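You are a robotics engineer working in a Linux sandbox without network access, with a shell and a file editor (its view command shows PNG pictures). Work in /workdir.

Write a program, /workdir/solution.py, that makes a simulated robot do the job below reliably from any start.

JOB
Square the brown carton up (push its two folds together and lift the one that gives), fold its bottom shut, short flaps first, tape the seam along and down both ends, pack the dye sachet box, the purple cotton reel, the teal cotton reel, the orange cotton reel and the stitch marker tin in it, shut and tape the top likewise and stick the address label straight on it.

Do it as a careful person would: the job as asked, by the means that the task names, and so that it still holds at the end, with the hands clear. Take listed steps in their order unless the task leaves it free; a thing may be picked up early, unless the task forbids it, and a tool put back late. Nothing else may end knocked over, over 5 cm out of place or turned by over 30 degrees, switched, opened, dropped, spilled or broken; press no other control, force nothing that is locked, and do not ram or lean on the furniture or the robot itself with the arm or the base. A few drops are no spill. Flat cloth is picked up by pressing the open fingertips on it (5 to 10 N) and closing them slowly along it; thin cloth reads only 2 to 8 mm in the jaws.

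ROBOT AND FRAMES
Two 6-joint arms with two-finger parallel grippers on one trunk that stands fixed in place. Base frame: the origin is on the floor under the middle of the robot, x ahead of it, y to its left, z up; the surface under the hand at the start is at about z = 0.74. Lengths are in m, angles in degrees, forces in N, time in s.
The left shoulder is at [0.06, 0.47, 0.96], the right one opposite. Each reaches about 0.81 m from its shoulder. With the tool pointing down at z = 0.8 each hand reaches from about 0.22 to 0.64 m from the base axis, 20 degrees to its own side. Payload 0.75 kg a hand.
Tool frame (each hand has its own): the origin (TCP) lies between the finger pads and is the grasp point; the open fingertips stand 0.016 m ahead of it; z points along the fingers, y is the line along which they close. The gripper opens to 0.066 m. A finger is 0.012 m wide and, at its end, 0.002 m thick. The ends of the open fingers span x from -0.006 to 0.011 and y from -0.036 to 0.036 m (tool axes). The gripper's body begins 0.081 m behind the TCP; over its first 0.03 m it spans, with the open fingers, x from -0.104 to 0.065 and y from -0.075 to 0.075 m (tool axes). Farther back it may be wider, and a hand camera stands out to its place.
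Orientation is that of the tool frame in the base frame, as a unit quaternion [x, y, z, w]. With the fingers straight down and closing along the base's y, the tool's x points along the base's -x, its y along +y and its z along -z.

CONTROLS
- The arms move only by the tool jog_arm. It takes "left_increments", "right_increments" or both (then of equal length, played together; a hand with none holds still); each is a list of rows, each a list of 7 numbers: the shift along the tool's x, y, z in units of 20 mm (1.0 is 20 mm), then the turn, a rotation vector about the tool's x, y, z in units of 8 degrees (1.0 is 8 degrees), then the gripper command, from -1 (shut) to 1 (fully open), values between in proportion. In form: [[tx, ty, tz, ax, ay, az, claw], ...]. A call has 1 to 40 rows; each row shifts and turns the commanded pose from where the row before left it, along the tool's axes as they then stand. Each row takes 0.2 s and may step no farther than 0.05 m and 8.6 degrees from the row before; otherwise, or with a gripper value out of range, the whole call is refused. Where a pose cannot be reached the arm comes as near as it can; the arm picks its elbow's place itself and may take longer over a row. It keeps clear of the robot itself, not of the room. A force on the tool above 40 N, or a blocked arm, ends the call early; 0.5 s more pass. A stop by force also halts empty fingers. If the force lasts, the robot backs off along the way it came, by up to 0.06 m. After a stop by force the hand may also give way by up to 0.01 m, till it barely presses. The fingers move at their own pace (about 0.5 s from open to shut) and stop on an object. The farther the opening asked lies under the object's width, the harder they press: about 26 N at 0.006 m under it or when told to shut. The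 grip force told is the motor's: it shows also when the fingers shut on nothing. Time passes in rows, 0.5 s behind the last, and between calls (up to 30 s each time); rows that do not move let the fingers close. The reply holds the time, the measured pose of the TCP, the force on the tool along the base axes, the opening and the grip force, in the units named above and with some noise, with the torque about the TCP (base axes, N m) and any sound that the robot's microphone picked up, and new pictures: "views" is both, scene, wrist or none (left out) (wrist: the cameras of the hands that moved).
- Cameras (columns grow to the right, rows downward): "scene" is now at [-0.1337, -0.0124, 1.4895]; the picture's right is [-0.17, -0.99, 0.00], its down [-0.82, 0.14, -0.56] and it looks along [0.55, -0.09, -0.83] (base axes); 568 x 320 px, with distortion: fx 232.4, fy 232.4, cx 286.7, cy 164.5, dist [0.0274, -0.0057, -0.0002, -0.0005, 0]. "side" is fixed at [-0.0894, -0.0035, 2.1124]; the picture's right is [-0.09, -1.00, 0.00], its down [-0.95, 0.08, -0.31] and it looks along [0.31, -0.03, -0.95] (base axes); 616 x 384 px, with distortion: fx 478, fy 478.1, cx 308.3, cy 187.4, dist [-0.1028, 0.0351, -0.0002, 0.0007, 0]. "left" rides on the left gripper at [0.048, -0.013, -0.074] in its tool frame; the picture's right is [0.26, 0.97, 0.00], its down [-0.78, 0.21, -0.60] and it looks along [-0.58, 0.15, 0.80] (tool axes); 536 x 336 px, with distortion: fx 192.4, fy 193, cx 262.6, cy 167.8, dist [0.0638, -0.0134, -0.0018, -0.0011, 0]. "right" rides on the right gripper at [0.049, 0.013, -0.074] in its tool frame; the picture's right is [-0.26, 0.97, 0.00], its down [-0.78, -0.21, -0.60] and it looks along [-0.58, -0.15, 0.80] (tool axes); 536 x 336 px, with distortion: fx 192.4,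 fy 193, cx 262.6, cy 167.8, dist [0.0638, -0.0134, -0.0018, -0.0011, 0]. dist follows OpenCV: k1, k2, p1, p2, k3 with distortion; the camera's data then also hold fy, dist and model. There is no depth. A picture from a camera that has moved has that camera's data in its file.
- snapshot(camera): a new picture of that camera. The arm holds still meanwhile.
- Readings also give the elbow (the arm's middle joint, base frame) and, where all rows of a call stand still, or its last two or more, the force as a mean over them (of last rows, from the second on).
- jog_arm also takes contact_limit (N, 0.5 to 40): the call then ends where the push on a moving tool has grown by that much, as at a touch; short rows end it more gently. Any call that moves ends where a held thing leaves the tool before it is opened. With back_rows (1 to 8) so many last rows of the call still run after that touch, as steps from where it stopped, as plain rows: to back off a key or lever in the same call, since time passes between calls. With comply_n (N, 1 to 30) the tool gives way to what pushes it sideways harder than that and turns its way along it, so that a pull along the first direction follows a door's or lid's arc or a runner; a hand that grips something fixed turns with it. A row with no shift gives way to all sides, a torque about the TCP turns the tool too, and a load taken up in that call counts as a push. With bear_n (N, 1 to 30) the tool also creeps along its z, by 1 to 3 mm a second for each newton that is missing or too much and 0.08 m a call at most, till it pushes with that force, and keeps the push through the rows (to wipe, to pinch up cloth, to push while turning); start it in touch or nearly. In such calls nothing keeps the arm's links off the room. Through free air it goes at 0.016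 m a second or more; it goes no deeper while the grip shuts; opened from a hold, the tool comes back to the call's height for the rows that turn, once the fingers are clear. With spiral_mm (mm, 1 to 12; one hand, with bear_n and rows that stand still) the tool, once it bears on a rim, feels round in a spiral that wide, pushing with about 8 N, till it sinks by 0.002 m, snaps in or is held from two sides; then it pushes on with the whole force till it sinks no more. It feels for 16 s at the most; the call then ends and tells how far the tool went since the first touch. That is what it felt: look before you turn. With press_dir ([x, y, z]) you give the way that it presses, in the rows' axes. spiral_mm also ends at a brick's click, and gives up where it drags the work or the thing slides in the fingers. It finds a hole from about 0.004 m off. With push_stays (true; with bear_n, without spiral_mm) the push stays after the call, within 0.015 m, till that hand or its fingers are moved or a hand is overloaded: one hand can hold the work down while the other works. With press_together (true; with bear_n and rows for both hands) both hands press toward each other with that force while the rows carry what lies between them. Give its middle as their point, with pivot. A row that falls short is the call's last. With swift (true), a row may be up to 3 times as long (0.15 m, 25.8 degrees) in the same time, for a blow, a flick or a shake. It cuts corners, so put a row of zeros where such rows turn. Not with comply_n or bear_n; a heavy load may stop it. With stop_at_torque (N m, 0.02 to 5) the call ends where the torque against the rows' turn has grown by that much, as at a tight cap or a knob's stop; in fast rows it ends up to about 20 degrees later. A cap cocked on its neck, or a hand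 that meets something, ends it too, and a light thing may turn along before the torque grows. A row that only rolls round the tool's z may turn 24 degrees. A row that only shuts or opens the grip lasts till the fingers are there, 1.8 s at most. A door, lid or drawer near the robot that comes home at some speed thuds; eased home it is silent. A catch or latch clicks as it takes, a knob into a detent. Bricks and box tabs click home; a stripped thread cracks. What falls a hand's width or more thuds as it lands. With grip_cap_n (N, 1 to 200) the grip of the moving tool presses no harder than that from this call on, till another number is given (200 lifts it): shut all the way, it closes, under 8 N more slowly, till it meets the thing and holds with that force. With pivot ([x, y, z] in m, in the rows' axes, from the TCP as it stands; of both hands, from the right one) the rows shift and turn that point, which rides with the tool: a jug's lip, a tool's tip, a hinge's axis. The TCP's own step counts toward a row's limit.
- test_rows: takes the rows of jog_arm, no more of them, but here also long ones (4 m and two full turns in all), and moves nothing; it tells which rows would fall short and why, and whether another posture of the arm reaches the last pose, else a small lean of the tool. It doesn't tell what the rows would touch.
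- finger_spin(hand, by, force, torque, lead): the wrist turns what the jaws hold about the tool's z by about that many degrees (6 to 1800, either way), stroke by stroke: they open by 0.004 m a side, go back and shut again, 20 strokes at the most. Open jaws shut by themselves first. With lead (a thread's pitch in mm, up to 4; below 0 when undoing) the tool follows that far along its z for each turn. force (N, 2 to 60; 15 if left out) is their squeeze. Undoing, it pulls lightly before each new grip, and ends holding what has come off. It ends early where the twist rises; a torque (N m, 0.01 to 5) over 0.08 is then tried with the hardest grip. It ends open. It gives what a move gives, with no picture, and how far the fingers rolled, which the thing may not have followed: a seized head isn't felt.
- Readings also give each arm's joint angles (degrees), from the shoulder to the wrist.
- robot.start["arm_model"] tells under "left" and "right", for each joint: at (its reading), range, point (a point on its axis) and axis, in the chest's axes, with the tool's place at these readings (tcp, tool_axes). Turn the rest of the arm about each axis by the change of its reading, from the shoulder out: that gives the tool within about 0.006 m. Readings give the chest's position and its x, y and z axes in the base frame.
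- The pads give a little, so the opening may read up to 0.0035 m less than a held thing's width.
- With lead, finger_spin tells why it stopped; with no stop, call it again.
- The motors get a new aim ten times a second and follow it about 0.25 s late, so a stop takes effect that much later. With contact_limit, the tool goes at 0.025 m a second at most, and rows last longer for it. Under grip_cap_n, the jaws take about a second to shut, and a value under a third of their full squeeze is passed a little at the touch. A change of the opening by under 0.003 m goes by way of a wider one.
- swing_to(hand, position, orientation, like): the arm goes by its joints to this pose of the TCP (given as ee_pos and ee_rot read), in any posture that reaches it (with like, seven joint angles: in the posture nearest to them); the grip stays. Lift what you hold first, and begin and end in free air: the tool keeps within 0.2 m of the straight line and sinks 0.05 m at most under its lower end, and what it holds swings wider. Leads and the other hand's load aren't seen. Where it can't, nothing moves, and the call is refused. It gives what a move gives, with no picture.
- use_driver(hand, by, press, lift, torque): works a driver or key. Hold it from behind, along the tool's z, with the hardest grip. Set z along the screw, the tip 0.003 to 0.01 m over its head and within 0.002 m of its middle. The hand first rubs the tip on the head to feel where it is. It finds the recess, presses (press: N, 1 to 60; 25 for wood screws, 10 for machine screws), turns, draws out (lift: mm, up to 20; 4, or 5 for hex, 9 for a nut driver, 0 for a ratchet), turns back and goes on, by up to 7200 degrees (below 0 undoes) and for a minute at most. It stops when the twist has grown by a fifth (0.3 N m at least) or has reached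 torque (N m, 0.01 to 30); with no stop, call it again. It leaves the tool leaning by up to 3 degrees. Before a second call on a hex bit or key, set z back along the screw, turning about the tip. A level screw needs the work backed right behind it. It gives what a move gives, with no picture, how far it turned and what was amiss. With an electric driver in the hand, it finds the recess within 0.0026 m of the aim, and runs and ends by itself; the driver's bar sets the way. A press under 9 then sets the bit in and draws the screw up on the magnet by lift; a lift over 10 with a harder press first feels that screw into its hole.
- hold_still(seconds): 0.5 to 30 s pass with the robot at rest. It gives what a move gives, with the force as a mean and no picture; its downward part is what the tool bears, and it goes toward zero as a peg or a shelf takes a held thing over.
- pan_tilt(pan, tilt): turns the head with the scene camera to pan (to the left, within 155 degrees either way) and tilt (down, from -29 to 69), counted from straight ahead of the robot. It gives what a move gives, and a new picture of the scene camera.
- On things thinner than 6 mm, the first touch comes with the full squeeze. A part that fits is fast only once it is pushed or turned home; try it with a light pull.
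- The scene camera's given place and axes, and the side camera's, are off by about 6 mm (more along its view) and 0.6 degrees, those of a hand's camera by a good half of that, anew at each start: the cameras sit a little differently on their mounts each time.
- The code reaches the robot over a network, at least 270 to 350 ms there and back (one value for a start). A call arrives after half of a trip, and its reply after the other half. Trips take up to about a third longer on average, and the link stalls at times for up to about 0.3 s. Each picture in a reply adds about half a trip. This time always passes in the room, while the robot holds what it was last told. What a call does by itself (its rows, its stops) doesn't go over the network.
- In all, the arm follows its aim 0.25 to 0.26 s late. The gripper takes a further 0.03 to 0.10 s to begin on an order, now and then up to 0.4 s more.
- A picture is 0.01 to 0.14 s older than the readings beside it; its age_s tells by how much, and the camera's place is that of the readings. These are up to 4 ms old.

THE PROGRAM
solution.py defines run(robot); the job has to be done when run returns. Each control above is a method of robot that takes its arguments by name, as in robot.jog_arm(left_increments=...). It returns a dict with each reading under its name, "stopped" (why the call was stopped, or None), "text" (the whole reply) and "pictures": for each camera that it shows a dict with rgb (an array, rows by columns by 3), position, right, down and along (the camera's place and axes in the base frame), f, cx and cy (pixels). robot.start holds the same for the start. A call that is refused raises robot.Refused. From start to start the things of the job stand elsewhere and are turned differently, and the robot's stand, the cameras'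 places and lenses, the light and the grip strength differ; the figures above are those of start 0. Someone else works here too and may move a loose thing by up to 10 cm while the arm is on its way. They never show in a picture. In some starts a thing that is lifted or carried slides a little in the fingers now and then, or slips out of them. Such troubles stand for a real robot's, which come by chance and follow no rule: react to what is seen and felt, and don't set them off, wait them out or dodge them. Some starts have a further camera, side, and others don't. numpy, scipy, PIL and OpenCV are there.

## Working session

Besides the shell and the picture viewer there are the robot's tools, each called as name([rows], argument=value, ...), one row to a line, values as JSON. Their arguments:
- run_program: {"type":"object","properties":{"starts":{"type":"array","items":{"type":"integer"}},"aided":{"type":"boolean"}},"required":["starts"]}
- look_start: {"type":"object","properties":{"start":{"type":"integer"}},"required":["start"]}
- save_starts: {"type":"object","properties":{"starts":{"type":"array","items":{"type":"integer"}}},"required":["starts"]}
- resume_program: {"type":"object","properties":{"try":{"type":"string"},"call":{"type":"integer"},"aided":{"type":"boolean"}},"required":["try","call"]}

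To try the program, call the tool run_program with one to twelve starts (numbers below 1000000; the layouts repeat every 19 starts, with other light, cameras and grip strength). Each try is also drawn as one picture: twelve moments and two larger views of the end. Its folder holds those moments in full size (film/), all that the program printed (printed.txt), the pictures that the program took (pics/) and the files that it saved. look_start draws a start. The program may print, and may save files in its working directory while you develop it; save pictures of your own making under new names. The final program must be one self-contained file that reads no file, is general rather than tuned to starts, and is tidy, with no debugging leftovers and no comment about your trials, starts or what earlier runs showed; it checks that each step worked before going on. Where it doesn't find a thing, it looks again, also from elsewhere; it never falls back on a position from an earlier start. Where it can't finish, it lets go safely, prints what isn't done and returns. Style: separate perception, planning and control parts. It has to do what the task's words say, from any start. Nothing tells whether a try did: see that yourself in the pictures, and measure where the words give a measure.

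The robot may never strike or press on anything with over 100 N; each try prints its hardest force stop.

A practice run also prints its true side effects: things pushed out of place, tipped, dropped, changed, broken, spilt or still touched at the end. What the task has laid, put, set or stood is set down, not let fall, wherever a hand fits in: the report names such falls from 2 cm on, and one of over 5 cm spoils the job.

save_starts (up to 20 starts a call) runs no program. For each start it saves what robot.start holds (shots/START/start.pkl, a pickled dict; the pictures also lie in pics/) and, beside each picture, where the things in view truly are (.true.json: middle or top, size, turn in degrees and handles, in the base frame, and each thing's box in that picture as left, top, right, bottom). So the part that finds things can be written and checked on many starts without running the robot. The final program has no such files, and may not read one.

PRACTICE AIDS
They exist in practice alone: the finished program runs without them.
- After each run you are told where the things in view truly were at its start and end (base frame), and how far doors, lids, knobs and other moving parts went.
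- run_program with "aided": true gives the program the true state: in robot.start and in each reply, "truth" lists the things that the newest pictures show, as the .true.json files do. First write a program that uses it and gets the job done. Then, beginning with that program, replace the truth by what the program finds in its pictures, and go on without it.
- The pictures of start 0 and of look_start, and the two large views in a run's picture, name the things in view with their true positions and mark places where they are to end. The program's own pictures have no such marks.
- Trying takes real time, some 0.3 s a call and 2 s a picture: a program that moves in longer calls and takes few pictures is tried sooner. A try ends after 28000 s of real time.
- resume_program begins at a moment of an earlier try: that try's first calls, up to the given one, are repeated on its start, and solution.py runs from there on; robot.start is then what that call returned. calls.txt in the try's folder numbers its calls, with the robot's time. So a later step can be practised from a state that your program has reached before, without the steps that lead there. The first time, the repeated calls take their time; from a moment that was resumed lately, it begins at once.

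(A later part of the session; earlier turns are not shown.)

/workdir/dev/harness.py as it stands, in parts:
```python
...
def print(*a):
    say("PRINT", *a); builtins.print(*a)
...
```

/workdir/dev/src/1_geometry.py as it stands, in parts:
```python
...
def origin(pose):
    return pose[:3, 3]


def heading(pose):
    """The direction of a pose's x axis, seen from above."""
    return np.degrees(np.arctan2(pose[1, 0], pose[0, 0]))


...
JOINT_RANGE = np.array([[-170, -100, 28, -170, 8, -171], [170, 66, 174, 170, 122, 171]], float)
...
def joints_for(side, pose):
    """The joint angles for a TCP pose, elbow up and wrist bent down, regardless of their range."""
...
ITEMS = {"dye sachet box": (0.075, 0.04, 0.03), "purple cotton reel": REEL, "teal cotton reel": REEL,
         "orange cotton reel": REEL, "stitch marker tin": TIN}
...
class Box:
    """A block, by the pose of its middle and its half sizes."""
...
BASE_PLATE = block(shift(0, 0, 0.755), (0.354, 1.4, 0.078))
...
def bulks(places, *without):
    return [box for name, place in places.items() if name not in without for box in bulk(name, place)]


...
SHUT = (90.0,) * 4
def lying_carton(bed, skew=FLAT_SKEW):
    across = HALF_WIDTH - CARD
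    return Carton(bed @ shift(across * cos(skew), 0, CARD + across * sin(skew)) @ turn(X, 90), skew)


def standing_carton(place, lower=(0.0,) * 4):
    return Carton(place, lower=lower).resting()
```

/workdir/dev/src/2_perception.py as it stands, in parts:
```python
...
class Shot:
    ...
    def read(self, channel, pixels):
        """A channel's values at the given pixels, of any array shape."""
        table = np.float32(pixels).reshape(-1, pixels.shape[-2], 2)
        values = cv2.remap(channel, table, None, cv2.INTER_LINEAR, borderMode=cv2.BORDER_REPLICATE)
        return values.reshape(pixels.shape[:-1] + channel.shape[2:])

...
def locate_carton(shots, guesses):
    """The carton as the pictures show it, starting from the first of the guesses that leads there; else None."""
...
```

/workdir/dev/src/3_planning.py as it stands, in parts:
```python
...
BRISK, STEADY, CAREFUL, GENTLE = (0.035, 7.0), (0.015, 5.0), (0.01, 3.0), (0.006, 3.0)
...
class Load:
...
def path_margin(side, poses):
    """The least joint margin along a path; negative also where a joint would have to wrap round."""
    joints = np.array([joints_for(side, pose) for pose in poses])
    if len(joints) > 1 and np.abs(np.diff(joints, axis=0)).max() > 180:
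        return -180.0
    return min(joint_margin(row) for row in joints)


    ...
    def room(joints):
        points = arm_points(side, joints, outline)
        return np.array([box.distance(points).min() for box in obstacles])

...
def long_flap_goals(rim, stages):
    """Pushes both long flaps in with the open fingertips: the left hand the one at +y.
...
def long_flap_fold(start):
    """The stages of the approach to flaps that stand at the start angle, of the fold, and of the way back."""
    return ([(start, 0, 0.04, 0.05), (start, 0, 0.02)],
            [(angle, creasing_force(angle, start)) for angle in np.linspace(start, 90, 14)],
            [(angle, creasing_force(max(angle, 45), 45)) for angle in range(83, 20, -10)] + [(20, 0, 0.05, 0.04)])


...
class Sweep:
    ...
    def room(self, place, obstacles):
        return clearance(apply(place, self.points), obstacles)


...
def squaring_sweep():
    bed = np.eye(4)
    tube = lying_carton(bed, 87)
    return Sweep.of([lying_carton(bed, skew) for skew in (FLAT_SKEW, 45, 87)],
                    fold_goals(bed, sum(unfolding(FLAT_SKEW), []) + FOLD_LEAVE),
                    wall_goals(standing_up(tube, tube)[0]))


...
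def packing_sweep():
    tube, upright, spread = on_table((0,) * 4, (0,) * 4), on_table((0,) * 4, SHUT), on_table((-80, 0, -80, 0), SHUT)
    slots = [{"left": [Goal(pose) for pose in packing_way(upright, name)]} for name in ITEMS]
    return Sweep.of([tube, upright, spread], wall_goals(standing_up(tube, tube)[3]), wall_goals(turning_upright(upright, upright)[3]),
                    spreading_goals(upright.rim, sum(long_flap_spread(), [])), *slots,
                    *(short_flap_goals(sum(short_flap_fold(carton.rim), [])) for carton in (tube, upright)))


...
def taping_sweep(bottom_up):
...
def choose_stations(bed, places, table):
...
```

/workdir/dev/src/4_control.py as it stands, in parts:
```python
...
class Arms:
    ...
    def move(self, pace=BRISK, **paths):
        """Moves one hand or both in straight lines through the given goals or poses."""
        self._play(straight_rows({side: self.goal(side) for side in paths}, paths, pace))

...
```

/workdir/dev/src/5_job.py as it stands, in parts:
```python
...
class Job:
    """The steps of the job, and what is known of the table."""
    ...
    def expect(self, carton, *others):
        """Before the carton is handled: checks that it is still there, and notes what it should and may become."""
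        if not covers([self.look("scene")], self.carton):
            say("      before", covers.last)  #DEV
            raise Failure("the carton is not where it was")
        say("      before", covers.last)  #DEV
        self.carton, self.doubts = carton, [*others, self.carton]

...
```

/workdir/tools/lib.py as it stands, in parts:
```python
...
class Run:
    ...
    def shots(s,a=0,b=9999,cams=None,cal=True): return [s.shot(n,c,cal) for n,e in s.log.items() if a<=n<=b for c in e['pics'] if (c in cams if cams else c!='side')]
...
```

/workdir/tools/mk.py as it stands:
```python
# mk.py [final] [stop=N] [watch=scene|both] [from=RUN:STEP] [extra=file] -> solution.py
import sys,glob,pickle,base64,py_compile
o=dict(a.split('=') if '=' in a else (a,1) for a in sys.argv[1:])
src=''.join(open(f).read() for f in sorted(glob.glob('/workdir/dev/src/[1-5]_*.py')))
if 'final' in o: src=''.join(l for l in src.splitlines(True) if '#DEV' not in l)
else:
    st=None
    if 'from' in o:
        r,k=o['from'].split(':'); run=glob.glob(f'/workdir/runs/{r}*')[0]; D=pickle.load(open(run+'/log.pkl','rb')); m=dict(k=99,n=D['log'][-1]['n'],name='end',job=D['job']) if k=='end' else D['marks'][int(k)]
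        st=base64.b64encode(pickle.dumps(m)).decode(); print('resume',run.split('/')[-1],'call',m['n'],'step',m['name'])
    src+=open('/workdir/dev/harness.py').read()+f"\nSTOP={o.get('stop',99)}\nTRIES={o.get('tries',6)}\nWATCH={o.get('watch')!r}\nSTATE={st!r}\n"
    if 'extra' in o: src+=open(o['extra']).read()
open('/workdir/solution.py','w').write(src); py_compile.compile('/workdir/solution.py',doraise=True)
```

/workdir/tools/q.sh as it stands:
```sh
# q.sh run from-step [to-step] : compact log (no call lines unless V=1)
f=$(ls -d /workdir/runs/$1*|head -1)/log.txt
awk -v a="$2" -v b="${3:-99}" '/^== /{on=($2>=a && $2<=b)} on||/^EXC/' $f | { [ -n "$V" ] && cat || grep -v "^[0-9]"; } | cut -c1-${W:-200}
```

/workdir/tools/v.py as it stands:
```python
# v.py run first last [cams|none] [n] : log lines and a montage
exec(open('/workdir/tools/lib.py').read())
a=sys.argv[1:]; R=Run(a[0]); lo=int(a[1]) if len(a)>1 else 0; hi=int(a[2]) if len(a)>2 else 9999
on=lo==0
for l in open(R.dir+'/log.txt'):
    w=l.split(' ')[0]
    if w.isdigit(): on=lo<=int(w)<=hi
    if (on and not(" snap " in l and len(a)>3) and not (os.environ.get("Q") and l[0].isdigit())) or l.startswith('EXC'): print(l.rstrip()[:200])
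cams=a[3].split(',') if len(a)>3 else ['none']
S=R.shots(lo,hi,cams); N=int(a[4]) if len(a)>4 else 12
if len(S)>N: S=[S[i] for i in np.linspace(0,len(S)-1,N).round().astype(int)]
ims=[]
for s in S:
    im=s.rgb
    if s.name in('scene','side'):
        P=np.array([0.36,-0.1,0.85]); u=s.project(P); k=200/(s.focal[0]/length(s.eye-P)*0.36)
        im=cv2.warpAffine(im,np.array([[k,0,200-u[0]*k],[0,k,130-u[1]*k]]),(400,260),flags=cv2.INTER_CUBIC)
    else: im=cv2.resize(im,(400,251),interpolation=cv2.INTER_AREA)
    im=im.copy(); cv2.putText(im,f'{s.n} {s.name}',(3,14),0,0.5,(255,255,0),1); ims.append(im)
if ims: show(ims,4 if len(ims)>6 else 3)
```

```bash
cd /workdir; V=1 W=200 tools/q.sh 075_start4 6 7 | grep -v "TRUE\|confirm" | sed -n 6,24p; python3 - <<'E'
exec(open('/workdir/tools/lib.py').read())
R=Run('075_start4')
for n,e in R.log.items():
    T={t['name']:t for t in e['r'].get('truth',[])}
    c=T.get('brown carton'); i=T.get('brown carton inside')
    if c or i: print(n,c and (c['centre'],c['tilt'],c['yaw']),i and i['top'])
E
Q=1 python3 tools/v.py 075_start4 289 303 scene 12
```

```text
      before in 1.000 around 0.11
290 t673 turn_over:2204 jog_ | l [ 0.244 -0.023  0.879] e[ 0 -4 -7] r0.9 F[-4  1 -7] T0.41 | r [ 0.455 -0.16   0.875] e[ -2   4 -11] r0.4 F[ 8 -1 -6] T0.37
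291 t674 turn_over:2204 jog_ | l [ 0.243 -0.022  0.889] e[-1 -3  3] r0.9 F[-4  1 -7] T0.39 | r [ 0.454 -0.159  0.886] e[-3  4  0] r0.4 F[ 7 -1 -7] T0.42
292 t677 turn_over:2205 jog_ | l [ 0.248 -0.003  0.974] e[ -62 -132  143] r149.3 F[-3 -9 -2] T0.18 | r [ 0.444 -0.16   0.967] e[134 -30 137] r149.0 F[21  5 -2] T0.19
293 t680 turn_over:2205 jog_ | l [0.29  0.077 0.983] e[-20 -52 152] r166.1 F[ 1 -5 -2] T0.24 | r [ 0.393 -0.153  0.979] e[ 83 -24 148] r165.5 F[14  1 -2] T0.17
294 t682 turn_over:2205 jog_ | l [0.336 0.125 0.989] e[ 26  -4 158] r179.0 F[0 2 4] T0.25 | r [ 0.339 -0.127  0.985] e[ 29   2 154] r179.5 F[ 1 -3  2] T0.39
295 t685 turn_over:2205 jog_ | l [0.337 0.125 0.98 ] e[ 27  -4 150] r171.3 F[2 2 3] T0.29 | r [ 0.338 -0.128  0.976] e[ 28   1 146] r170.4 F[ 2 -4  4] T0.34
296 t688 turn_over:2205 jog_ | l [0.337 0.126 0.979] e[ 27  -4 148] r133.3 F[0 4 1] T0.10 | r [ 0.338 -0.128  0.975] e[ 28   1 144] r132.6 F[ 1 -3 -2] T0.11
297 t690 turn_over:2205 jog_ | l [0.337 0.126 0.979] e[ 27  -4 148] r96.8 F[0 3 1] T0.10 | r [ 0.337 -0.127  0.974] e[ 27   2 143] r96.1 F[-1 -4  1] T0.15
298 t693 turn_over:2205 jog_ | l [0.338 0.126 0.979] e[ 28  -3 148] r64.3 F[2 2 0] T0.14 | r [ 0.335 -0.127  0.974] e[ 25   3 143] r64.0 F[-1 -4  2] T0.21
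299 t695 turn_over:2205 jog_ | l [0.338 0.126 0.979] e[ 28  -3 148] r42.7 F[-1  6  1] T0.17 | r [ 0.335 -0.127  0.973] e[ 25   2 143] r42.4 F[ 2 -3 -2] T0.20
300 t698 turn_over:2205 jog_ | l [0.326 0.129 0.93 ] e[16  0 99] r18.0 F[ 8  2 -7] T0.23 | r [ 0.323 -0.128  0.926] e[13  1 95] r18.1 F[ 6 -2 -7] T0.21
301 t700 turn_over:2205 jog_ | l [0.313 0.129 0.831] e[ 3 -1  1] r0.7 F[2 7 4] T0.24 | r [ 0.309 -0.129  0.826] e[-1  0 -5] r0.5 F[ 1 -6  3] T0.34
302 t703 turn_over:2206 jog_ | l [0.312 0.138 0.818] e[  2 -37 -58] r0.6 | r [ 0.309 -0.138  0.815] e[ -1  37 -61] r0.4
303 t706 turn_over:2206 jog_ | l [0.311 0.164 0.838] e[  1 -10 -38] r0.5 | r [ 0.309 -0.164  0.837] e[ -1  10 -39] r0.5
304 t708 turn_over:2206 jog_ | l [0.311 0.173 0.877] e[ 1 -1  1] r0.2 | r [ 0.31  -0.174  0.873] e[ 0  0 -3] r0.4
305 t709 look_at:2074 jog_ | l [0.31  0.174 0.877] e[ 0 -1  1] r0.2 | r [ 0.309 -0.174  0.873] e[-1  0 -2] r0.4
308 t0 look:1963 snap left
309 t0 look:1963 snap right
281 ([0.302, -0.159, 0.866], 90, -35.0) [0.347, -0.096, 0.911]
282 ([0.302, -0.159, 0.866], 90, -35.0) [0.347, -0.096, 0.911]
283 ([0.302, -0.159, 0.866], 90, -35.0) [0.347, -0.096, 0.911]
284 ([0.302, -0.159, 0.866], 90, -35.0) [0.347, -0.096, 0.911]
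285 ([0.302, -0.159, 0.866], 90, -35.0) [0.347, -0.096, 0.911]
286 ([0.302, -0.159, 0.866], 90, -35.0) [0.347, -0.096, 0.911]
287 ([0.302, -0.159, 0.866], 90, -35.0) [0.347, -0.096, 0.911]
288 ([0.302, -0.159, 0.866], 90, -35.0) [0.347, -0.096, 0.911]
289 ([0.302, -0.159, 0.866], 90, -35.0) [0.347, -0.096, 0.911]
290 ([0.301, -0.16, 0.876], 90, -34.0) [0.344, -0.096, 0.921]
291 ([0.301, -0.159, 0.886], 90, -34.0) [0.344, -0.096, 0.931]
292 ([0.293, -0.145, 0.969], 89, -40.0) [0.342, -0.087, 1.015]
293 ([0.268, -0.072, 0.98], 89, -66.0) [0.338, -0.043, 1.026]
294 ([0.261, -0.002, 0.988], 89, -89.0) [0.336, -0.002, 1.034]
295 ([0.263, -0.003, 1.001], 99, -89.0) [0.345, -0.002, 1.033]
296 ([0.291, -0.003, 1.042], 137, -90.0) [0.375, -0.002, 1.016]
297 ([0.342, -0.005, 1.058], 176, -90.0) [0.39, -0.002, 0.984]
298 ([0.391, -0.005, 1.039], 144, -92.0) [0.382, -0.001, 0.95]
299 ([0.416, -0.005, 0.996], 109, -92.0) [0.358, 0.0, 0.929]
300 ([0.407, -0.003, 0.922], 95, -93.0) [0.335, 0.002, 0.871]
301 ([0.393, -0.004, 0.817], 95, -93.0) [0.321, 0.002, 0.765]
302 ([0.393, -0.004, 0.792], 90, -93.0) [0.316, 0.0, 0.748]
303 ([0.393, -0.004, 0.792], 90, -93.0) [0.316, 0.0, 0.748]
304 ([0.393, -0.004, 0.792], 90, -93.0) [0.316, 0.0, 0.748]
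305 ([0.393, -0.004, 0.792], 90, -93.0) [0.316, 0.0, 0.748]
306 ([0.393, -0.004, 0.792], 90, -93.0) [0.316, 0.0, 0.748]
307 ([0.393, -0.004, 0.792], 90, -93.0) [0.316, 0.0, 0.748]
308 ([0.393, -0.004, 0.792], 90, -93.0) [0.316, 0.0, 0.748]
309 ([0.393, -0.004, 0.792], 90, -93.0) [0.316, 0.0, 0.748]
310 ([0.393, -0.004, 0.792], 90, -93.0) [0.316, 0.0, 0.748]
      before in 1.000 around 0.11
      TRUE in [0.344, -0.096, 0.921] yaw -34.0 tilt 90 bB=91 bW=93 fB=91 lB=104 lW=87
      TRUE in [0.344, -0.096, 0.931] yaw -34.0 tilt 90 bB=91 bW=93 fB=91 lB=104 lW=87
      TRUE in [0.342, -0.087, 1.015] yaw -40.0 tilt 89 bB=91 bW=93 fB=91 lB=104 lW=87
      TRUE in [0.338, -0.043, 1.026] yaw -66.0 tilt 89 bB=91 bW=93 fB=91 lB=104 lW=87
      TRUE in [0.336, -0.002, 1.034] yaw -89.0 tilt 89 bB=91 bW=93 fB=91 lB=104 lW=87 rB=104
      TRUE in [0.345, -0.002, 1.033] yaw -89.0 tilt 99 bB=91 bW=93 fB=90 lB=104 lW=87 rB=104
      TRUE in [0.375, -0.002, 1.016] yaw -90.0 tilt 137 bB=90 bW=93 fB=90 lB=103 lW=87
      TRUE in [0.39, -0.002, 0.984] yaw -90.0 tilt 176 bB=90 bW=93 fB=90 lB=102 lW=87
      TRUE in [0.382, -0.001, 0.95] yaw -92.0 tilt 144 bB=90 fB=90 lB=101 lW=87 rB=101 rW=87
      TRUE in [0.358, 0.0, 0.929] yaw -92.0 tilt 109 bB=90 fB=90 lB=101 lW=87 rB=101 rW=87
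      TRUE in [0.335, 0.002, 0.871] yaw -93.0 tilt 95 bB=90 fB=90 lB=100 lW=87 rB=100 rW=87
      TRUE in [0.321, 0.002, 0.765] yaw -93.0 tilt 95 bW=93 fB=90 lB=100 lW=87 rB=100 rW=87
      TRUE in [0.316, 0.0, 0.748] yaw -93.0 tilt 90 bB=90 bW=93 lB=100 lW=87 rB=100 rW=87
      TRUE in [0.316, 0.0, 0.748] yaw -93.0 tilt 90 bW=93 lB=100 lW=87 rB=100 rW=87
```

View /workdir/view/a.png

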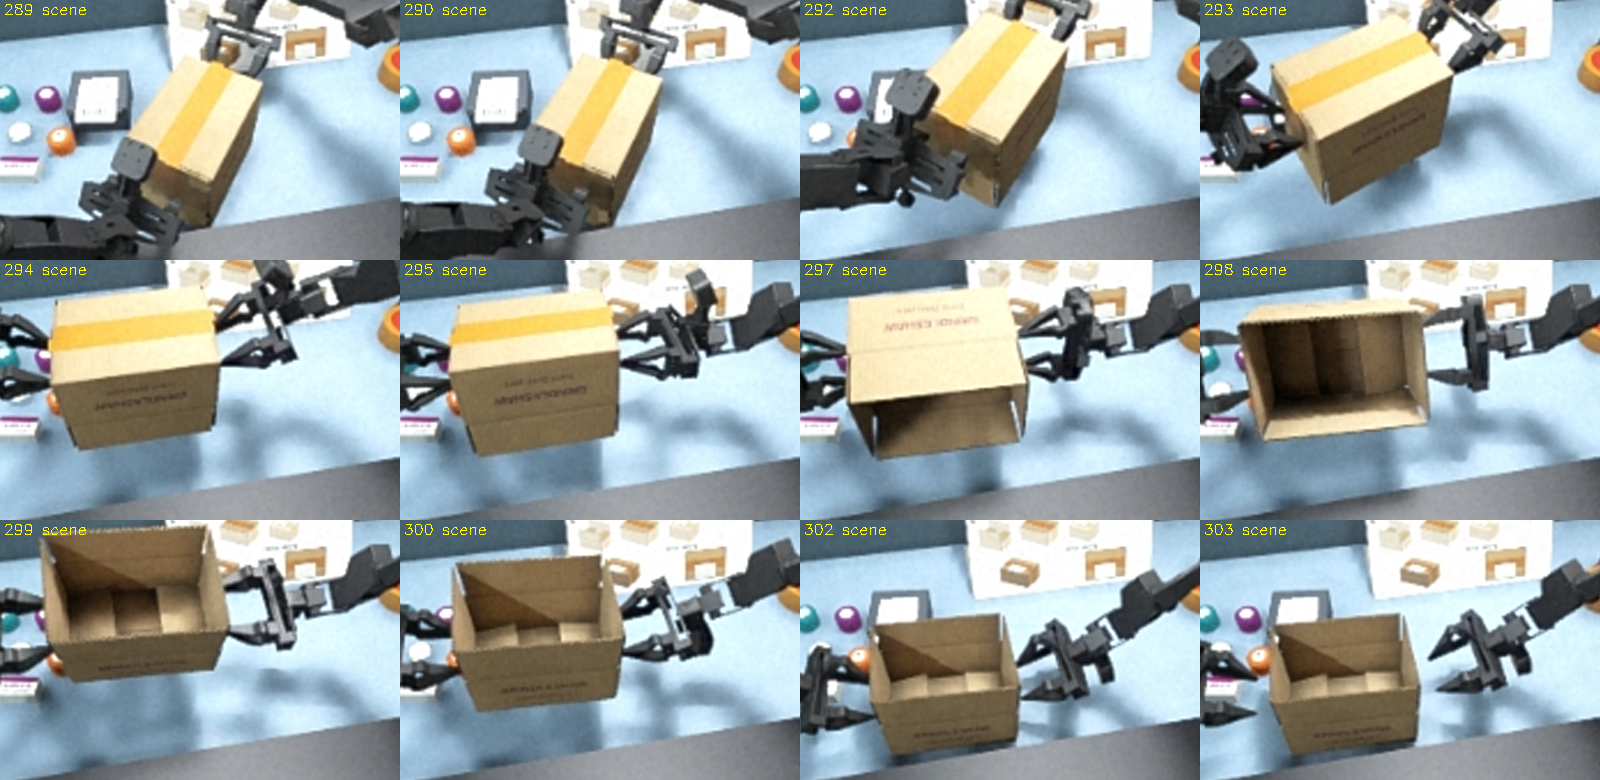

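```bash
cd /workdir; cat > /tmp/x.py <<'E'
def turn_over(self, stages, turned):
    approach, squeeze, carry, release = map(wall_goals, stages)
    self.approach(approach)
    self.expect(turned)
    self.arms.move(GENTLE, **squeeze)
    self.arms.move(STEADY, **{s:g[:7] for s,g in carry.items()})
    self.arms.move(STEADY, **{s:g[7:-2] for s,g in carry.items()})
    self.arms.move(STEADY, **{s:g[-2:] for s,g in carry.items()})
    self.arms.move(GENTLE, **release)
Job.turn_over=turn_over
E
python3 tools/mk.py from=074_start4:6 stop=7 tries=1 watch=scene extra=/tmp/x.py
```

```text
resume 074_start4 call 280 step turn the carton upright
```

resume_program(try="074_start4", call=280, aided=true)

```text
start 4: the program ran to its end; ended at 691 s after 12 calls; force stops 1, the hardest at 40 N; side effects: yarn carton right is still touched; picture: runs/076_start4/film.png
truly, at the start (base frame, m): dye sachet box middle [0.397, 0.239, 0.755], turned -101.0 degrees; brown carton inside top [0.294, -0.227, 0.818], turned -73.0 degrees; purple cotton reel middle [0.323, -0.002, 0.761], turned -87.0 degrees; teal cotton reel middle [0.276, 0.072, 0.761], turned -81.0 degrees; orange cotton reel middle [0.405, 0.013, 0.761], turned -78.0 degrees; stitch marker tin middle [0.485, 0.241, 0.753], turned 11.0 degrees; address label middle [0.497, 0.077, 0.815], turned -97.0 degrees; brown carton left wall middle [0.327, -0.181, 0.748], turned to 2.0 degrees (shut 90.0, open 0.0); brown carton left top flap middle [0.408, -0.157, 0.748], turned to 0.0 degrees (shut 90.0, open 0.0); brown carton front top flap middle [0.422, -0.189, 0.742], turned to 0.0 degrees (shut 90.0, open 0.0); label feeder middle [0.523, 0.073, 0.777], turned -97.0 degrees; brown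 carton left bottom flap middle [0.245, -0.205, 0.748], turned to 0.0 degrees (shut 90.0, open 0.0); brown carton front bottom flap middle [0.251, -0.24, 0.742], turned to 0.0 degrees (shut 90.0, open 0.0); brown carton back wall middle [0.379, -0.358, 0.751], turned to 178.0 degrees (shut 90.0, open 0.0); brown carton back top flap middle [0.465, -0.333, 0.751], turned to 0.0 degrees (shut 90.0, open 0.0); brown carton back bottom flap middle [0.294, -0.384, 0.751], turned to 0.0 degrees (shut 90.0, open 0.0)
truly, at the end (base frame, m): brown carton middle [0.267, 0.0, 0.742], turned -89.0 degrees; dye sachet box middle [0.397, 0.239, 0.755], turned -101.0 degrees; brown carton inside top [0.222, -0.001, 0.818], turned -89.0 degrees; purple cotton reel middle [0.564, 0.186, 0.761], turned -132.0 degrees; teal cotton reel middle [0.582, 0.276, 0.761], turned -66.0 degrees; orange cotton reel middle [0.446, 0.159, 0.761], turned -123.0 degrees; stitch marker tin middle [0.485, 0.241, 0.753], turned 11.0 degrees; address label middle [0.497, 0.077, 0.815], turned -97.0 degrees; brown carton right wall middle [0.269, -0.115, 0.819], turned to 87.4 degrees (shut 90.0, open 0.0); brown carton right top flap middle [0.354, -0.113, 0.818], turned to -0.0 degrees (shut 90.0, open 0.0); brown carton left top flap middle [0.349, 0.11, 0.819], turned to 0.4 degrees (shut 90.0, open 0.0); brown carton left wall middle [0.264, 0.109, 0.819], turned to 87.4 degrees (shut 90.0, open 0.0); brown carton right bottom flap middle [0.23, -0.078, 0.82], turned to 102.0 degrees (shut 90.0, open 0.0); brown carton back top flap middle [0.356, -0.004, 0.895], turned to 0.9 degrees (shut 90.0, open 0.0); brown carton left bottom flap middle [0.226, 0.071, 0.817], turned to 102.1 degrees (shut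 90.0, open 0.0); brown carton back wall middle [0.267, -0.006, 0.895], turned to 92.6 degrees (shut 90.0, open 0.0)
truly, parts that move: brown carton left wall turns from 90 (shut) to 0 (open) degrees: 2 at the start, 2 to 87.4 on the way, 87.4 at the end; brown carton left top flap turns from 90 (shut) to 0 (open) degrees: 0 at the start, 0 to 0.4 on the way, 0.4 at the end; brown carton front top flap turns from 90 (shut) to 0 (open) degrees: 0 at the start, 0 to 0 on the way, 0 at the end; brown carton left bottom flap turns from 90 (shut) to 0 (open) degrees: 0 at the start, 0 to 103.6 on the way, 102.1 at the end; brown carton front bottom flap turns from 90 (shut) to 0 (open) degrees: 0 at the start, 0 to 90.6 on the way, 90.6 at the end; brown carton back wall turns from 90 (shut) to 0 (open) degrees: 178 at the start, 92.6 to 178 on the way, 92.6 at the end; brown carton back top flap turns from 90 (shut) to 0 (open) degrees: 0 at the start, 0 to 0.9 on the way, 0.9 at the end; brown carton back bottom flap turns from 90 (shut) to 0 (open) degrees: 0 at the start, 0 to 90.6 on the way, 90.6 at the end
```

```bash
cd /workdir; V=1 W=200 tools/q.sh 076_start4 6 7 | grep -v "confirm" | sed -n 8,30p
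```

```text
286 t669 turn_over:2501 jog_ | l [ 0.242 -0.023  0.888] e[-1 -4  2] r1.0 F[-4  1 -8] T0.41 | r [ 0.453 -0.159  0.885] e[-4  5 -1] r0.7 F[ 6 -1 -7] T0.37
      TRUE in [0.343, -0.095, 0.931] yaw -33.0 tilt 90 bB=91 fB=91 lB=104 lW=87 rB=104 rW=87
287 t674 turn_over:2502 jog_ | l [0.334 0.123 0.995] e[-6 -6  3] r1.5 F[-8  7 -2] T0.11 | r [ 0.333 -0.128  0.989] e[-7  1 -2] r0.8 F[ 9  3 -2] T0.09
      TRUE in [0.332, -0.005, 1.037] yaw -90.0 tilt 89 bB=91 fB=91 lB=104 lW=87 rB=104 rW=87
288 t683 turn_over:2503 jog_ | l [0.335 0.124 0.979] e[-5 -5 -1] r29.8 F[ 2  2 -1] T0.16 | r [ 0.331 -0.127  0.972] e[-9  2 -8] r28.9 F[-1 -2  1] T0.12
      TRUE in [0.245, -0.001, 0.907] yaw -90.0 tilt 7 bW=93 lB=102 lW=87 rB=102 rW=87
289 t685 turn_over:2503 jog_ | l [0.335 0.124 0.978] e[-5 -5 -2] r0.8 F[0 2 1] T0.15 | r [ 0.331 -0.127  0.972] e[-9  2 -8] r1.2 F[ 4  0 -2] T0.28
      TRUE in [0.235, -0.003, 0.931] yaw -89.0 tilt 14 bW=93 lB=102 lW=87 rB=102 rW=87
290 t689 turn_over:2504 jog_ | l [0.314 0.12  0.901] e[ 4 -9 71] r5.1 F[ 1  0 -1] T0.40 | r [ 0.308 -0.132  0.875] e[-2 -3 45] r1.0 F[ 2  1 -6] T0.30
    TEXT stopped in row 12 (right hand): the force on the tool passed its limit at 40 N (the readings are from after the stop); the commanded pose is now the measured one
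      TRUE in [0.221, -0.001, 0.818] yaw -89.0 tilt 0 bW=93 lB=102 lW=87 rB=102 rW=87
291 t690 turn_over:2504 swin | l [0.314 0.12  0.901] e[0 0 0] r0.2
292 t691 turn_over:2504 swin | r [ 0.308 -0.132  0.876] e[0 0 0] r0.2
EXC Failure stopped in row 12 (right hand): the force on the tool passed its limit at 40 N (the readings are from after the stop) @ turn_upright:2219 turn_over:2504 move:1769 _play:1853 _recover:1865
```

```bash
cd /workdir; echo "WALL_SQUEEZE=12.0" >> /tmp/x.py; python3 tools/mk.py from=074_start4:6 stop=7 tries=1 watch=scene extra=/tmp/x.py
```

```text
resume 074_start4 call 280 step turn the carton upright
```

resume_program(try="074_start4", call=280, aided=true)

```text
start 4: the program ran to its end; ended at 696 s after 11 calls; force stops 0; side effects: none; picture: runs/077_start4/film.png
truly, at the start (base frame, m): dye sachet box middle [0.397, 0.239, 0.755], turned -101.0 degrees; brown carton inside top [0.294, -0.227, 0.818], turned -73.0 degrees; purple cotton reel middle [0.323, -0.002, 0.761], turned -87.0 degrees; teal cotton reel middle [0.276, 0.072, 0.761], turned -81.0 degrees; orange cotton reel middle [0.405, 0.013, 0.761], turned -78.0 degrees; stitch marker tin middle [0.485, 0.241, 0.753], turned 11.0 degrees; address label middle [0.497, 0.077, 0.815], turned -97.0 degrees; brown carton left wall middle [0.327, -0.181, 0.748], turned to 2.0 degrees (shut 90.0, open 0.0); brown carton left top flap middle [0.408, -0.157, 0.748], turned to 0.0 degrees (shut 90.0, open 0.0); brown carton front top flap middle [0.422, -0.189, 0.742], turned to 0.0 degrees (shut 90.0, open 0.0); label feeder middle [0.523, 0.073, 0.777], turned -97.0 degrees; brown carton left bottom flap middle [0.245, -0.205, 0.748], turned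 to 0.0 degrees (shut 90.0, open 0.0); brown carton front bottom flap middle [0.251, -0.24, 0.742], turned to 0.0 degrees (shut 90.0, open 0.0); brown carton back wall middle [0.379, -0.358, 0.751], turned to 178.0 degrees (shut 90.0, open 0.0); brown carton back top flap middle [0.465, -0.333, 0.751], turned to 0.0 degrees (shut 90.0, open 0.0); brown carton back bottom flap middle [0.294, -0.384, 0.751], turned to 0.0 degrees (shut 90.0, open 0.0)
truly, at the end (base frame, m): brown carton middle [0.389, -0.005, 0.792], turned -93.0 degrees; dye sachet box middle [0.397, 0.239, 0.755], turned -101.0 degrees; brown carton inside top [0.312, -0.001, 0.748], turned -93.0 degrees; purple cotton reel middle [0.564, 0.186, 0.761], turned -132.0 degrees; teal cotton reel middle [0.582, 0.276, 0.761], turned -66.0 degrees; orange cotton reel middle [0.446, 0.159, 0.761], turned -123.0 degrees; stitch marker tin middle [0.485, 0.241, 0.753], turned 11.0 degrees; address label middle [0.497, 0.077, 0.815], turned -97.0 degrees; brown carton left top flap middle [0.318, 0.108, 0.877], turned to 0.0 degrees (shut 90.0, open 0.0); brown carton right top flap middle [0.305, -0.116, 0.877], turned to -0.0 degrees (shut 90.0, open 0.0); brown carton right wall middle [0.305, -0.116, 0.792], turned to 87.4 degrees (shut 90.0, open 0.0); brown carton left wall middle [0.318, 0.108, 0.792], turned to 87.4 degrees (shut 90.0, open 0.0); brown carton right bottom flap middle [0.306, -0.078, 0.752], turned to 100.3 degrees (shut 90.0, open 0.0); brown carton left bottom flap middle [0.318, 0.07, 0.753], turned to 100.4 degrees (shut 90.0, open 0.0); brown carton front top flap middle [0.388, -0.005, 0.881], turned to 1.2 degrees (shut 90.0, open 0.0); brown carton back top flap middle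 [0.235, -0.003, 0.881], turned to 0.1 degrees (shut 90.0, open 0.0)
truly, parts that move: brown carton left wall turns from 90 (shut) to 0 (open) degrees: 2 at the start, 2 to 87.4 on the way, 87.4 at the end; brown carton left top flap turns from 90 (shut) to 0 (open) degrees: 0 at the start, 0 to 0 on the way, 0 at the end; brown carton front top flap turns from 90 (shut) to 0 (open) degrees: 0 at the start, 0 to 1.2 on the way, 1.2 at the end; brown carton left bottom flap turns from 90 (shut) to 0 (open) degrees: 0 at the start, 0 to 103.6 on the way, 100.4 at the end; brown carton front bottom flap turns from 90 (shut) to 0 (open) degrees: 0 at the start, 0 to 90.6 on the way, 90.5 at the end; brown carton back wall turns from 90 (shut) to 0 (open) degrees: 178 at the start, 92.6 to 178 on the way, 92.6 at the end; brown carton back top flap turns from 90 (shut) to 0 (open) degrees: 0 at the start, 0 to 0.1 on the way, 0.1 at the end; brown carton back bottom flap turns from 90 (shut) to 0 (open) degrees: 0 at the start, 0 to 90.6 on the way, 90.5 at the end
```

```bash
cd /workdir; V=1 W=200 tools/q.sh 077_start4 6 7 | grep -v "confirm" | sed -n 8,22p; for r in runs/07[34]_*; do echo $r $(grep "turn_over:22[0-9][0-9] jog\|turn_over:21[0-9][0-9] jog" $r/log.txt | awk '{print}' | grep " 0\.9[78][0-9]\]" | sed 's/.*| l \[\([^]]*\)\].*F\(\[[^]]*\]\).*| r \[\([^]]*\)\].*F\(\[[^]]*\]\).*/\1 \2 \3 \4;/'); done
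```

```text
286 t669 turn_over:2501 jog_ | l [ 0.242 -0.023  0.888] e[-1 -4  2] r1.0 F[-8  3 -7] T0.42 | r [ 0.454 -0.158  0.888] e[-3  6  2] r0.7 F[12 -4 -6] T0.58
      TRUE in [0.344, -0.095, 0.932] yaw -33.0 tilt 90 bB=91 fB=91 lB=104 lW=87 rB=104 rW=87
287 t675 turn_over:2502 jog_ | l [0.332 0.122 0.995] e[-8 -7  3] r1.3 F[-8 11 -2] T0.25 | r [ 0.335 -0.128  0.993] e[-5  1  1] r1.1 F[ 8 -2 -1] T0.21
      TRUE in [0.333, -0.005, 1.038] yaw -89.0 tilt 89 bB=91 fB=91 lB=104 lW=87 rB=104 rW=87
288 t684 turn_over:2503 jog_ | l [0.338 0.126 0.98 ] e[-2 -3  0] r30.0 F[2 6 1] T0.15 | r [ 0.334 -0.127  0.975] e[-6  2 -5] r29.2 F[-1 -7  0] T0.18
      TRUE in [0.367, -0.001, 0.936] yaw -93.0 tilt 121 bB=90 fB=90 lB=101 lW=87 rB=101 rW=87
289 t686 turn_over:2503 jog_ | l [0.338 0.126 0.979] e[-2 -3 -1] r0.3 F[2 5 1] T0.34 | r [ 0.335 -0.127  0.976] e[-5  2 -4] r0.8 F[ 3 -6  0] T0.18
      TRUE in [0.342, -0.001, 0.927] yaw -93.0 tilt 92 bB=90 fB=90 lB=100 lW=87 rB=100 rW=87
290 t690 turn_over:2504 jog_ | l [0.311 0.128 0.832] e[ 1 -1  2] r0.6 F[2 9 4] T0.27 | r [ 0.308 -0.13   0.829] e[-2 -1 -2] r0.3 F[  1 -11   4] T0.39
      TRUE in [0.317, 0.001, 0.767] yaw -93.0 tilt 93 bW=93 fB=90 lB=100 lW=87 rB=100 rW=87
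291 t696 turn_over:2505 jog_ | l [0.31  0.172 0.876] e[ 0 -2  1] r0.5 | r [ 0.308 -0.176  0.873] e[-2 -2 -3] r0.5
      TRUE in [0.312, -0.001, 0.748] yaw -93.0 tilt 90 lB=100 lW=87 rB=100 rW=87
runs/073_start0 0.339 0.129 0.978 [3 5 0] 0.341 -0.13 0.979 [ 0 -5 4]; 0.335 0.128 0.98 [0 4 4] 0.34 -0.131 0.975 [ 3 -4 3];
runs/073_start10 0.34 0.13 0.977 [-1 7 0] 0.344 -0.131 0.978 [ 3 -6 0]; 0.336 0.129 0.979 [-1 8 3] 0.345 -0.133 0.977 [ 3 -7 0];
runs/073_start13 0.338 0.13 0.979 [-2 6 1] 0.34 -0.127 0.981 [ 1 -4 4]; 0.335 0.128 0.98 [2 4 1] 0.341 -0.13 0.979 [ 3 -3 -1];
runs/073_start15 0.338 0.129 0.979 [-2 5 2] 0.341 -0.13 0.978 [ 1 -5 3]; 0.336 0.128 0.98 [2 4 2] 0.341 -0.131 0.978 [ 4 -3 0];
runs/074_start1
runs/074_start2 0.34 0.128 0.979 [3 4 2] 0.341 -0.129 0.978 [ 2 -5 2];
runs/074_start4 0.339 0.127 0.979 [4 2 1] 0.336 -0.128 0.978 [ 0 -3 2]; 0.337 0.126 0.979 [-1 3 2] 0.335 -0.128 0.973 [ 0 -1 0];
runs/074_start5 0.339 0.119 0.978 [2 6 0] 0.344 -0.141 0.977 [ 0 -7 2];
runs/074_start6 0.34 0.119 0.979 [-2 8 1] 0.341 -0.14 0.978 [ 0 -7 1];
runs/074_start7 0.342 0.13 0.979 [0 7 2] 0.343 -0.13 0.979 [-2 -6 1];
```

```bash
cd /workdir; grep -h "confirm" runs/07[34]_*/log.txt | awk '{print $3,$5,$6,$7}' | sort -k4 -n | head -12 | tr '\n' ';'; echo; grep -A12 "^297 " runs/074_start4/log.txt | grep confirm;  cat > /tmp/a.py <<'E'
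exec(open('/workdir/tools/lib.py').read())
def H(pack):
    up=standing_carton(pack,SHUT)
    return dict(up=up,down=replace(standing_carton(pack),upper=SHUT),toward=replace(lying_carton(pack,90),lower=SHUT),away=replace(lying_carton(pack,90),upper=SHUT))
say=lambda *a: print(*a,end=' ')
R=Run('074_start4'); S=R.shots(298,300); 
for k,g in H(R.job.stations.pack).items():
    t=time.time(); c=locate_carton(S,[g]); print('=>',k,c and (origin(c.pose).round(3),round(heading(c.pose)),round(c.skew),np.round(c.upper)),round(time.time()-t,1))
R=Run('073_start0'); n=R.marks[7]['n']; S=R.shots(n-2,n)
for k,g in H(R.job.stations.pack).items():
    t=time.time(); c=locate_carton(S,[g]); print('=>',k,c and (origin(c.pose).round(3),round(heading(c.pose)),round(c.skew),np.round(c.upper)),round(time.time()-t,1))
E
python3 /tmp/a.py
```

```text
0.484 0.32 69 0.78;0.994 0.33 106 0.79;0.988 0.32 98 0.81;0.991 0.33 106 0.82;0.993 0.32 131 0.84;0.991 0.12 300 0.85;0.995 0.19 119 0.87;0.999 0.09 324 0.87;0.997 0.14 201 0.89;0.998 0.14 209 0.89;0.992 0.12 316 0.90;0.992 0.12 318 0.90;
      confirm in 0.995 around 0.19 119 0.87
      confirm in 0.988 around 0.32 98 0.81
      confirm in 0.996 around 0.12 53 0.87       confirm in 0.995 around 0.56 36 0.90 => up None 0.3
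      confirm in 0.885 around 0.20 72 0.89       confirm in 0.887 around 0.21 75 0.94 => down None 0.3
      confirm in 0.991 around 0.00 106 0.95 => toward (array([0.336, 0.017, 0.818]), -86, 90, array([0., 0., 0., 0.])) 0.1
      confirm in 0.826 around 0.50 42 0.88       confirm in 0.998 around 0.00 93 0.96 => away (array([0.26 , 0.012, 0.818]), -86, 91, array([90., 90., 90., 90.])) 0.3
      confirm in 0.993 around 0.15 196 0.95 => up (array([0.309, 0.002, 0.792]), -91, 94, array([2., 1., 0., 1.])) 0.2
      confirm in 0.982 around 0.14 200 0.89 => down (array([0.311, 0.002, 0.866]), -92, 93, array([90., 90., 90., 90.])) 0.2
      confirm in 0.963 around 0.41 76 0.55       confirm in 0.965 around 0.32 140 0.87 => toward (array([0.358, 0.001, 0.818]), -90, 88, array([0., 0., 0., 0.])) 0.4
      confirm in 0.962 around 0.26 94 0.76 => away (array([ 0.287, -0.002,  0.818]), -97, 90, array([90., 90., 90., 90.])) 0.2
```

```bash
cd /workdir; cat > /tmp/a.py <<'E'
exec(open('/workdir/tools/lib.py').read())
def worst(side,poses):
    Q=np.array([joints_for(side,p) for p in poses]); lo=Q-JOINT_RANGE[0]; hi=JOINT_RANGE[1]-Q; M=np.minimum(lo,hi); i,j=np.unravel_index(M.argmin(),M.shape)
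    return f"{side[0]} {M.min():.0f}@{i}/{len(poses)} q{j+1}={Q[i,j]:.0f}"
for nm in ('074_start1','074_start2','074_start5'):
    R=Run(nm); c=R.job.carton; g=long_flap_goals(c.rim,sum(long_flap_fold(min(c.upper[::2])),[]))
    print(nm,[worst(s,[x.pose for x in g[s]]) for s in g], joints_for('left',g['left'][0].pose).round(), joints_for('left',g['left'][1].pose).round())
L=pickle.load(open('/workdir/dev/layouts.pkl','rb'))
for k in range(19):
    d=L[k]; st=choose_stations(d['bed'],d['places'],Box(*d['table'])); out=[]
    for S,p in ((squaring_sweep(),st.bed),(packing_sweep(),st.pack),(taping_sweep(True),st.bottom),(taping_sweep(False),st.top)):
        ms=sorted((path_margin(s,[p@x for x in ps]),i) for i,(s,ps) in enumerate(S.paths))
        out.append(' '.join(f"[{i}]{worst(S.paths[i][0],[p@x for x in S.paths[i][1]])}" for m,i in ms[:1])+f" room {1000*S.room(p,bulks(d['places'],*ITEMS)+[BASE_PLATE]):.0f}")
    print(k,' | '.join(out))
E
python3 /tmp/a.py
```

```text
074_start1 ['l -4@23/24 q3=24', 'r 20@15/24 q5=28'] [ 35.  54.  25.  57.  98. -82.] [ 37.  52.  39.  56.  90. -91.]
074_start2 ['l -10@0/24 q3=18', 'r 20@15/24 q5=28'] [ 35.  58.  18.  58. 103. -82.] [ 37.  52.  38.  56.  93. -93.]
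074_start5 ['l -16@0/24 q3=12', 'r 20@15/24 q5=28'] [ 37.  61.  12.  58. 103. -78.] [ 39.  55.  34.  56.  93. -90.]
0 [0]l 9@4/19 q2=57 room 19 | [7]l 8@2/3 q2=58 room 21 | [0]l 13@3/5 q3=41 room 18 | [3]r 6@1/24 q5=14 room 18
1 [0]l 5@15/19 q6=-166 room 14 | [5]r 6@19/20 q3=34 room 21 | [2]l 7@23/24 q3=35 room 19 | [3]r 7@15/24 q5=15 room 19
2 [3]r 7@1/2 q6=-164 room 12 | [7]l 8@2/3 q2=58 room 21 | [2]l 10@23/24 q3=38 room 20 | [3]r 7@15/24 q5=15 room 19
3 [3]r 6@1/2 q6=-165 room 12 | [7]l 7@2/3 q2=59 room 17 | [2]l 10@23/24 q3=38 room 20 | [3]r 7@15/24 q5=15 room 19
4 [3]r 9@1/2 q6=-162 room 23 | [7]l 8@2/3 q2=58 room 21 | [0]l 6@3/5 q3=34 room 30 | [3]r 7@15/24 q5=15 room 19
5 [3]r 7@1/2 q6=-164 room 22 | [7]l 6@2/3 q2=60 room 15 | [2]l 6@23/24 q3=34 room 6 | [2]l 7@0/24 q2=59 room 17
6 [3]r 7@1/2 q6=-164 room 16 | [7]l 6@2/3 q2=60 room 15 | [2]l 3@23/24 q3=31 room 3 | [2]l 5@0/24 q2=61 room 12
7 [3]r 17@1/2 q6=-154 room 20 | [7]l 8@2/3 q2=58 room 21 | [0]l 6@3/5 q3=34 room 30 | [3]r 7@15/24 q5=15 room 19
8 [0]l 9@15/19 q6=-162 room 19 | [7]l 8@2/3 q2=58 room 21 | [0]l 6@3/5 q3=34 room 30 | [3]r 7@15/24 q5=15 room 19
9 [3]r 12@1/2 q6=-159 room 12 | [7]l 8@2/3 q2=58 room 21 | [2]l 7@23/24 q3=35 room 19 | [3]r 7@15/24 q5=15 room 19
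10 [3]r 12@1/2 q6=-159 room 24 | [7]l 8@2/3 q2=58 room 21 | [0]l 6@3/5 q3=34 room 30 | [3]r 7@15/24 q5=15 room 19
11 [3]r 7@1/2 q6=-164 room 21 | [7]l 7@2/3 q2=59 room 15 | [2]l 6@23/24 q3=34 room 8 | [2]l 7@0/24 q2=59 room 17
12 [3]r 7@1/2 q6=-164 room 17 | [7]l 8@2/3 q2=58 room 21 | [2]l 8@23/24 q3=36 room 13 | [3]r 6@1/24 q5=14 room 19
13 [3]r 6@1/2 q6=-165 room 9 | [7]l 8@2/3 q2=58 room 21 | [2]l 6@23/24 q3=34 room 8 | [2]l 5@0/24 q2=61 room 9
14 [3]r 11@1/2 q6=-160 room 19 | [7]l 8@2/3 q2=58 room 21 | [0]l 6@3/5 q3=34 room 30 | [3]r 7@15/24 q5=15 room 19
15 [0]l 18@4/19 q2=48 room 12 | [5]r 6@19/20 q3=34 room 21 | [0]l 6@3/5 q3=34 room 30 | [3]r 7@15/24 q5=15 room 19
16 [0]l 6@4/19 q2=60 room 19 | [7]l 8@2/3 q2=58 room 21 | [2]l 3@23/24 q3=31 room 3 | [2]l 5@0/24 q2=61 room 12
17 [0]l 14@4/19 q2=52 room 26 | [5]r 6@19/20 q3=34 room 21 | [0]l 6@3/5 q3=34 room 30 | [3]r 7@15/24 q5=15 room 19
18 [3]r 7@1/2 q6=-164 room 19 | [5]r 6@19/20 q3=34 room 21 | [2]l 8@23/24 q3=36 room 13 | [3]r 6@1/24 q5=14 room 19
```

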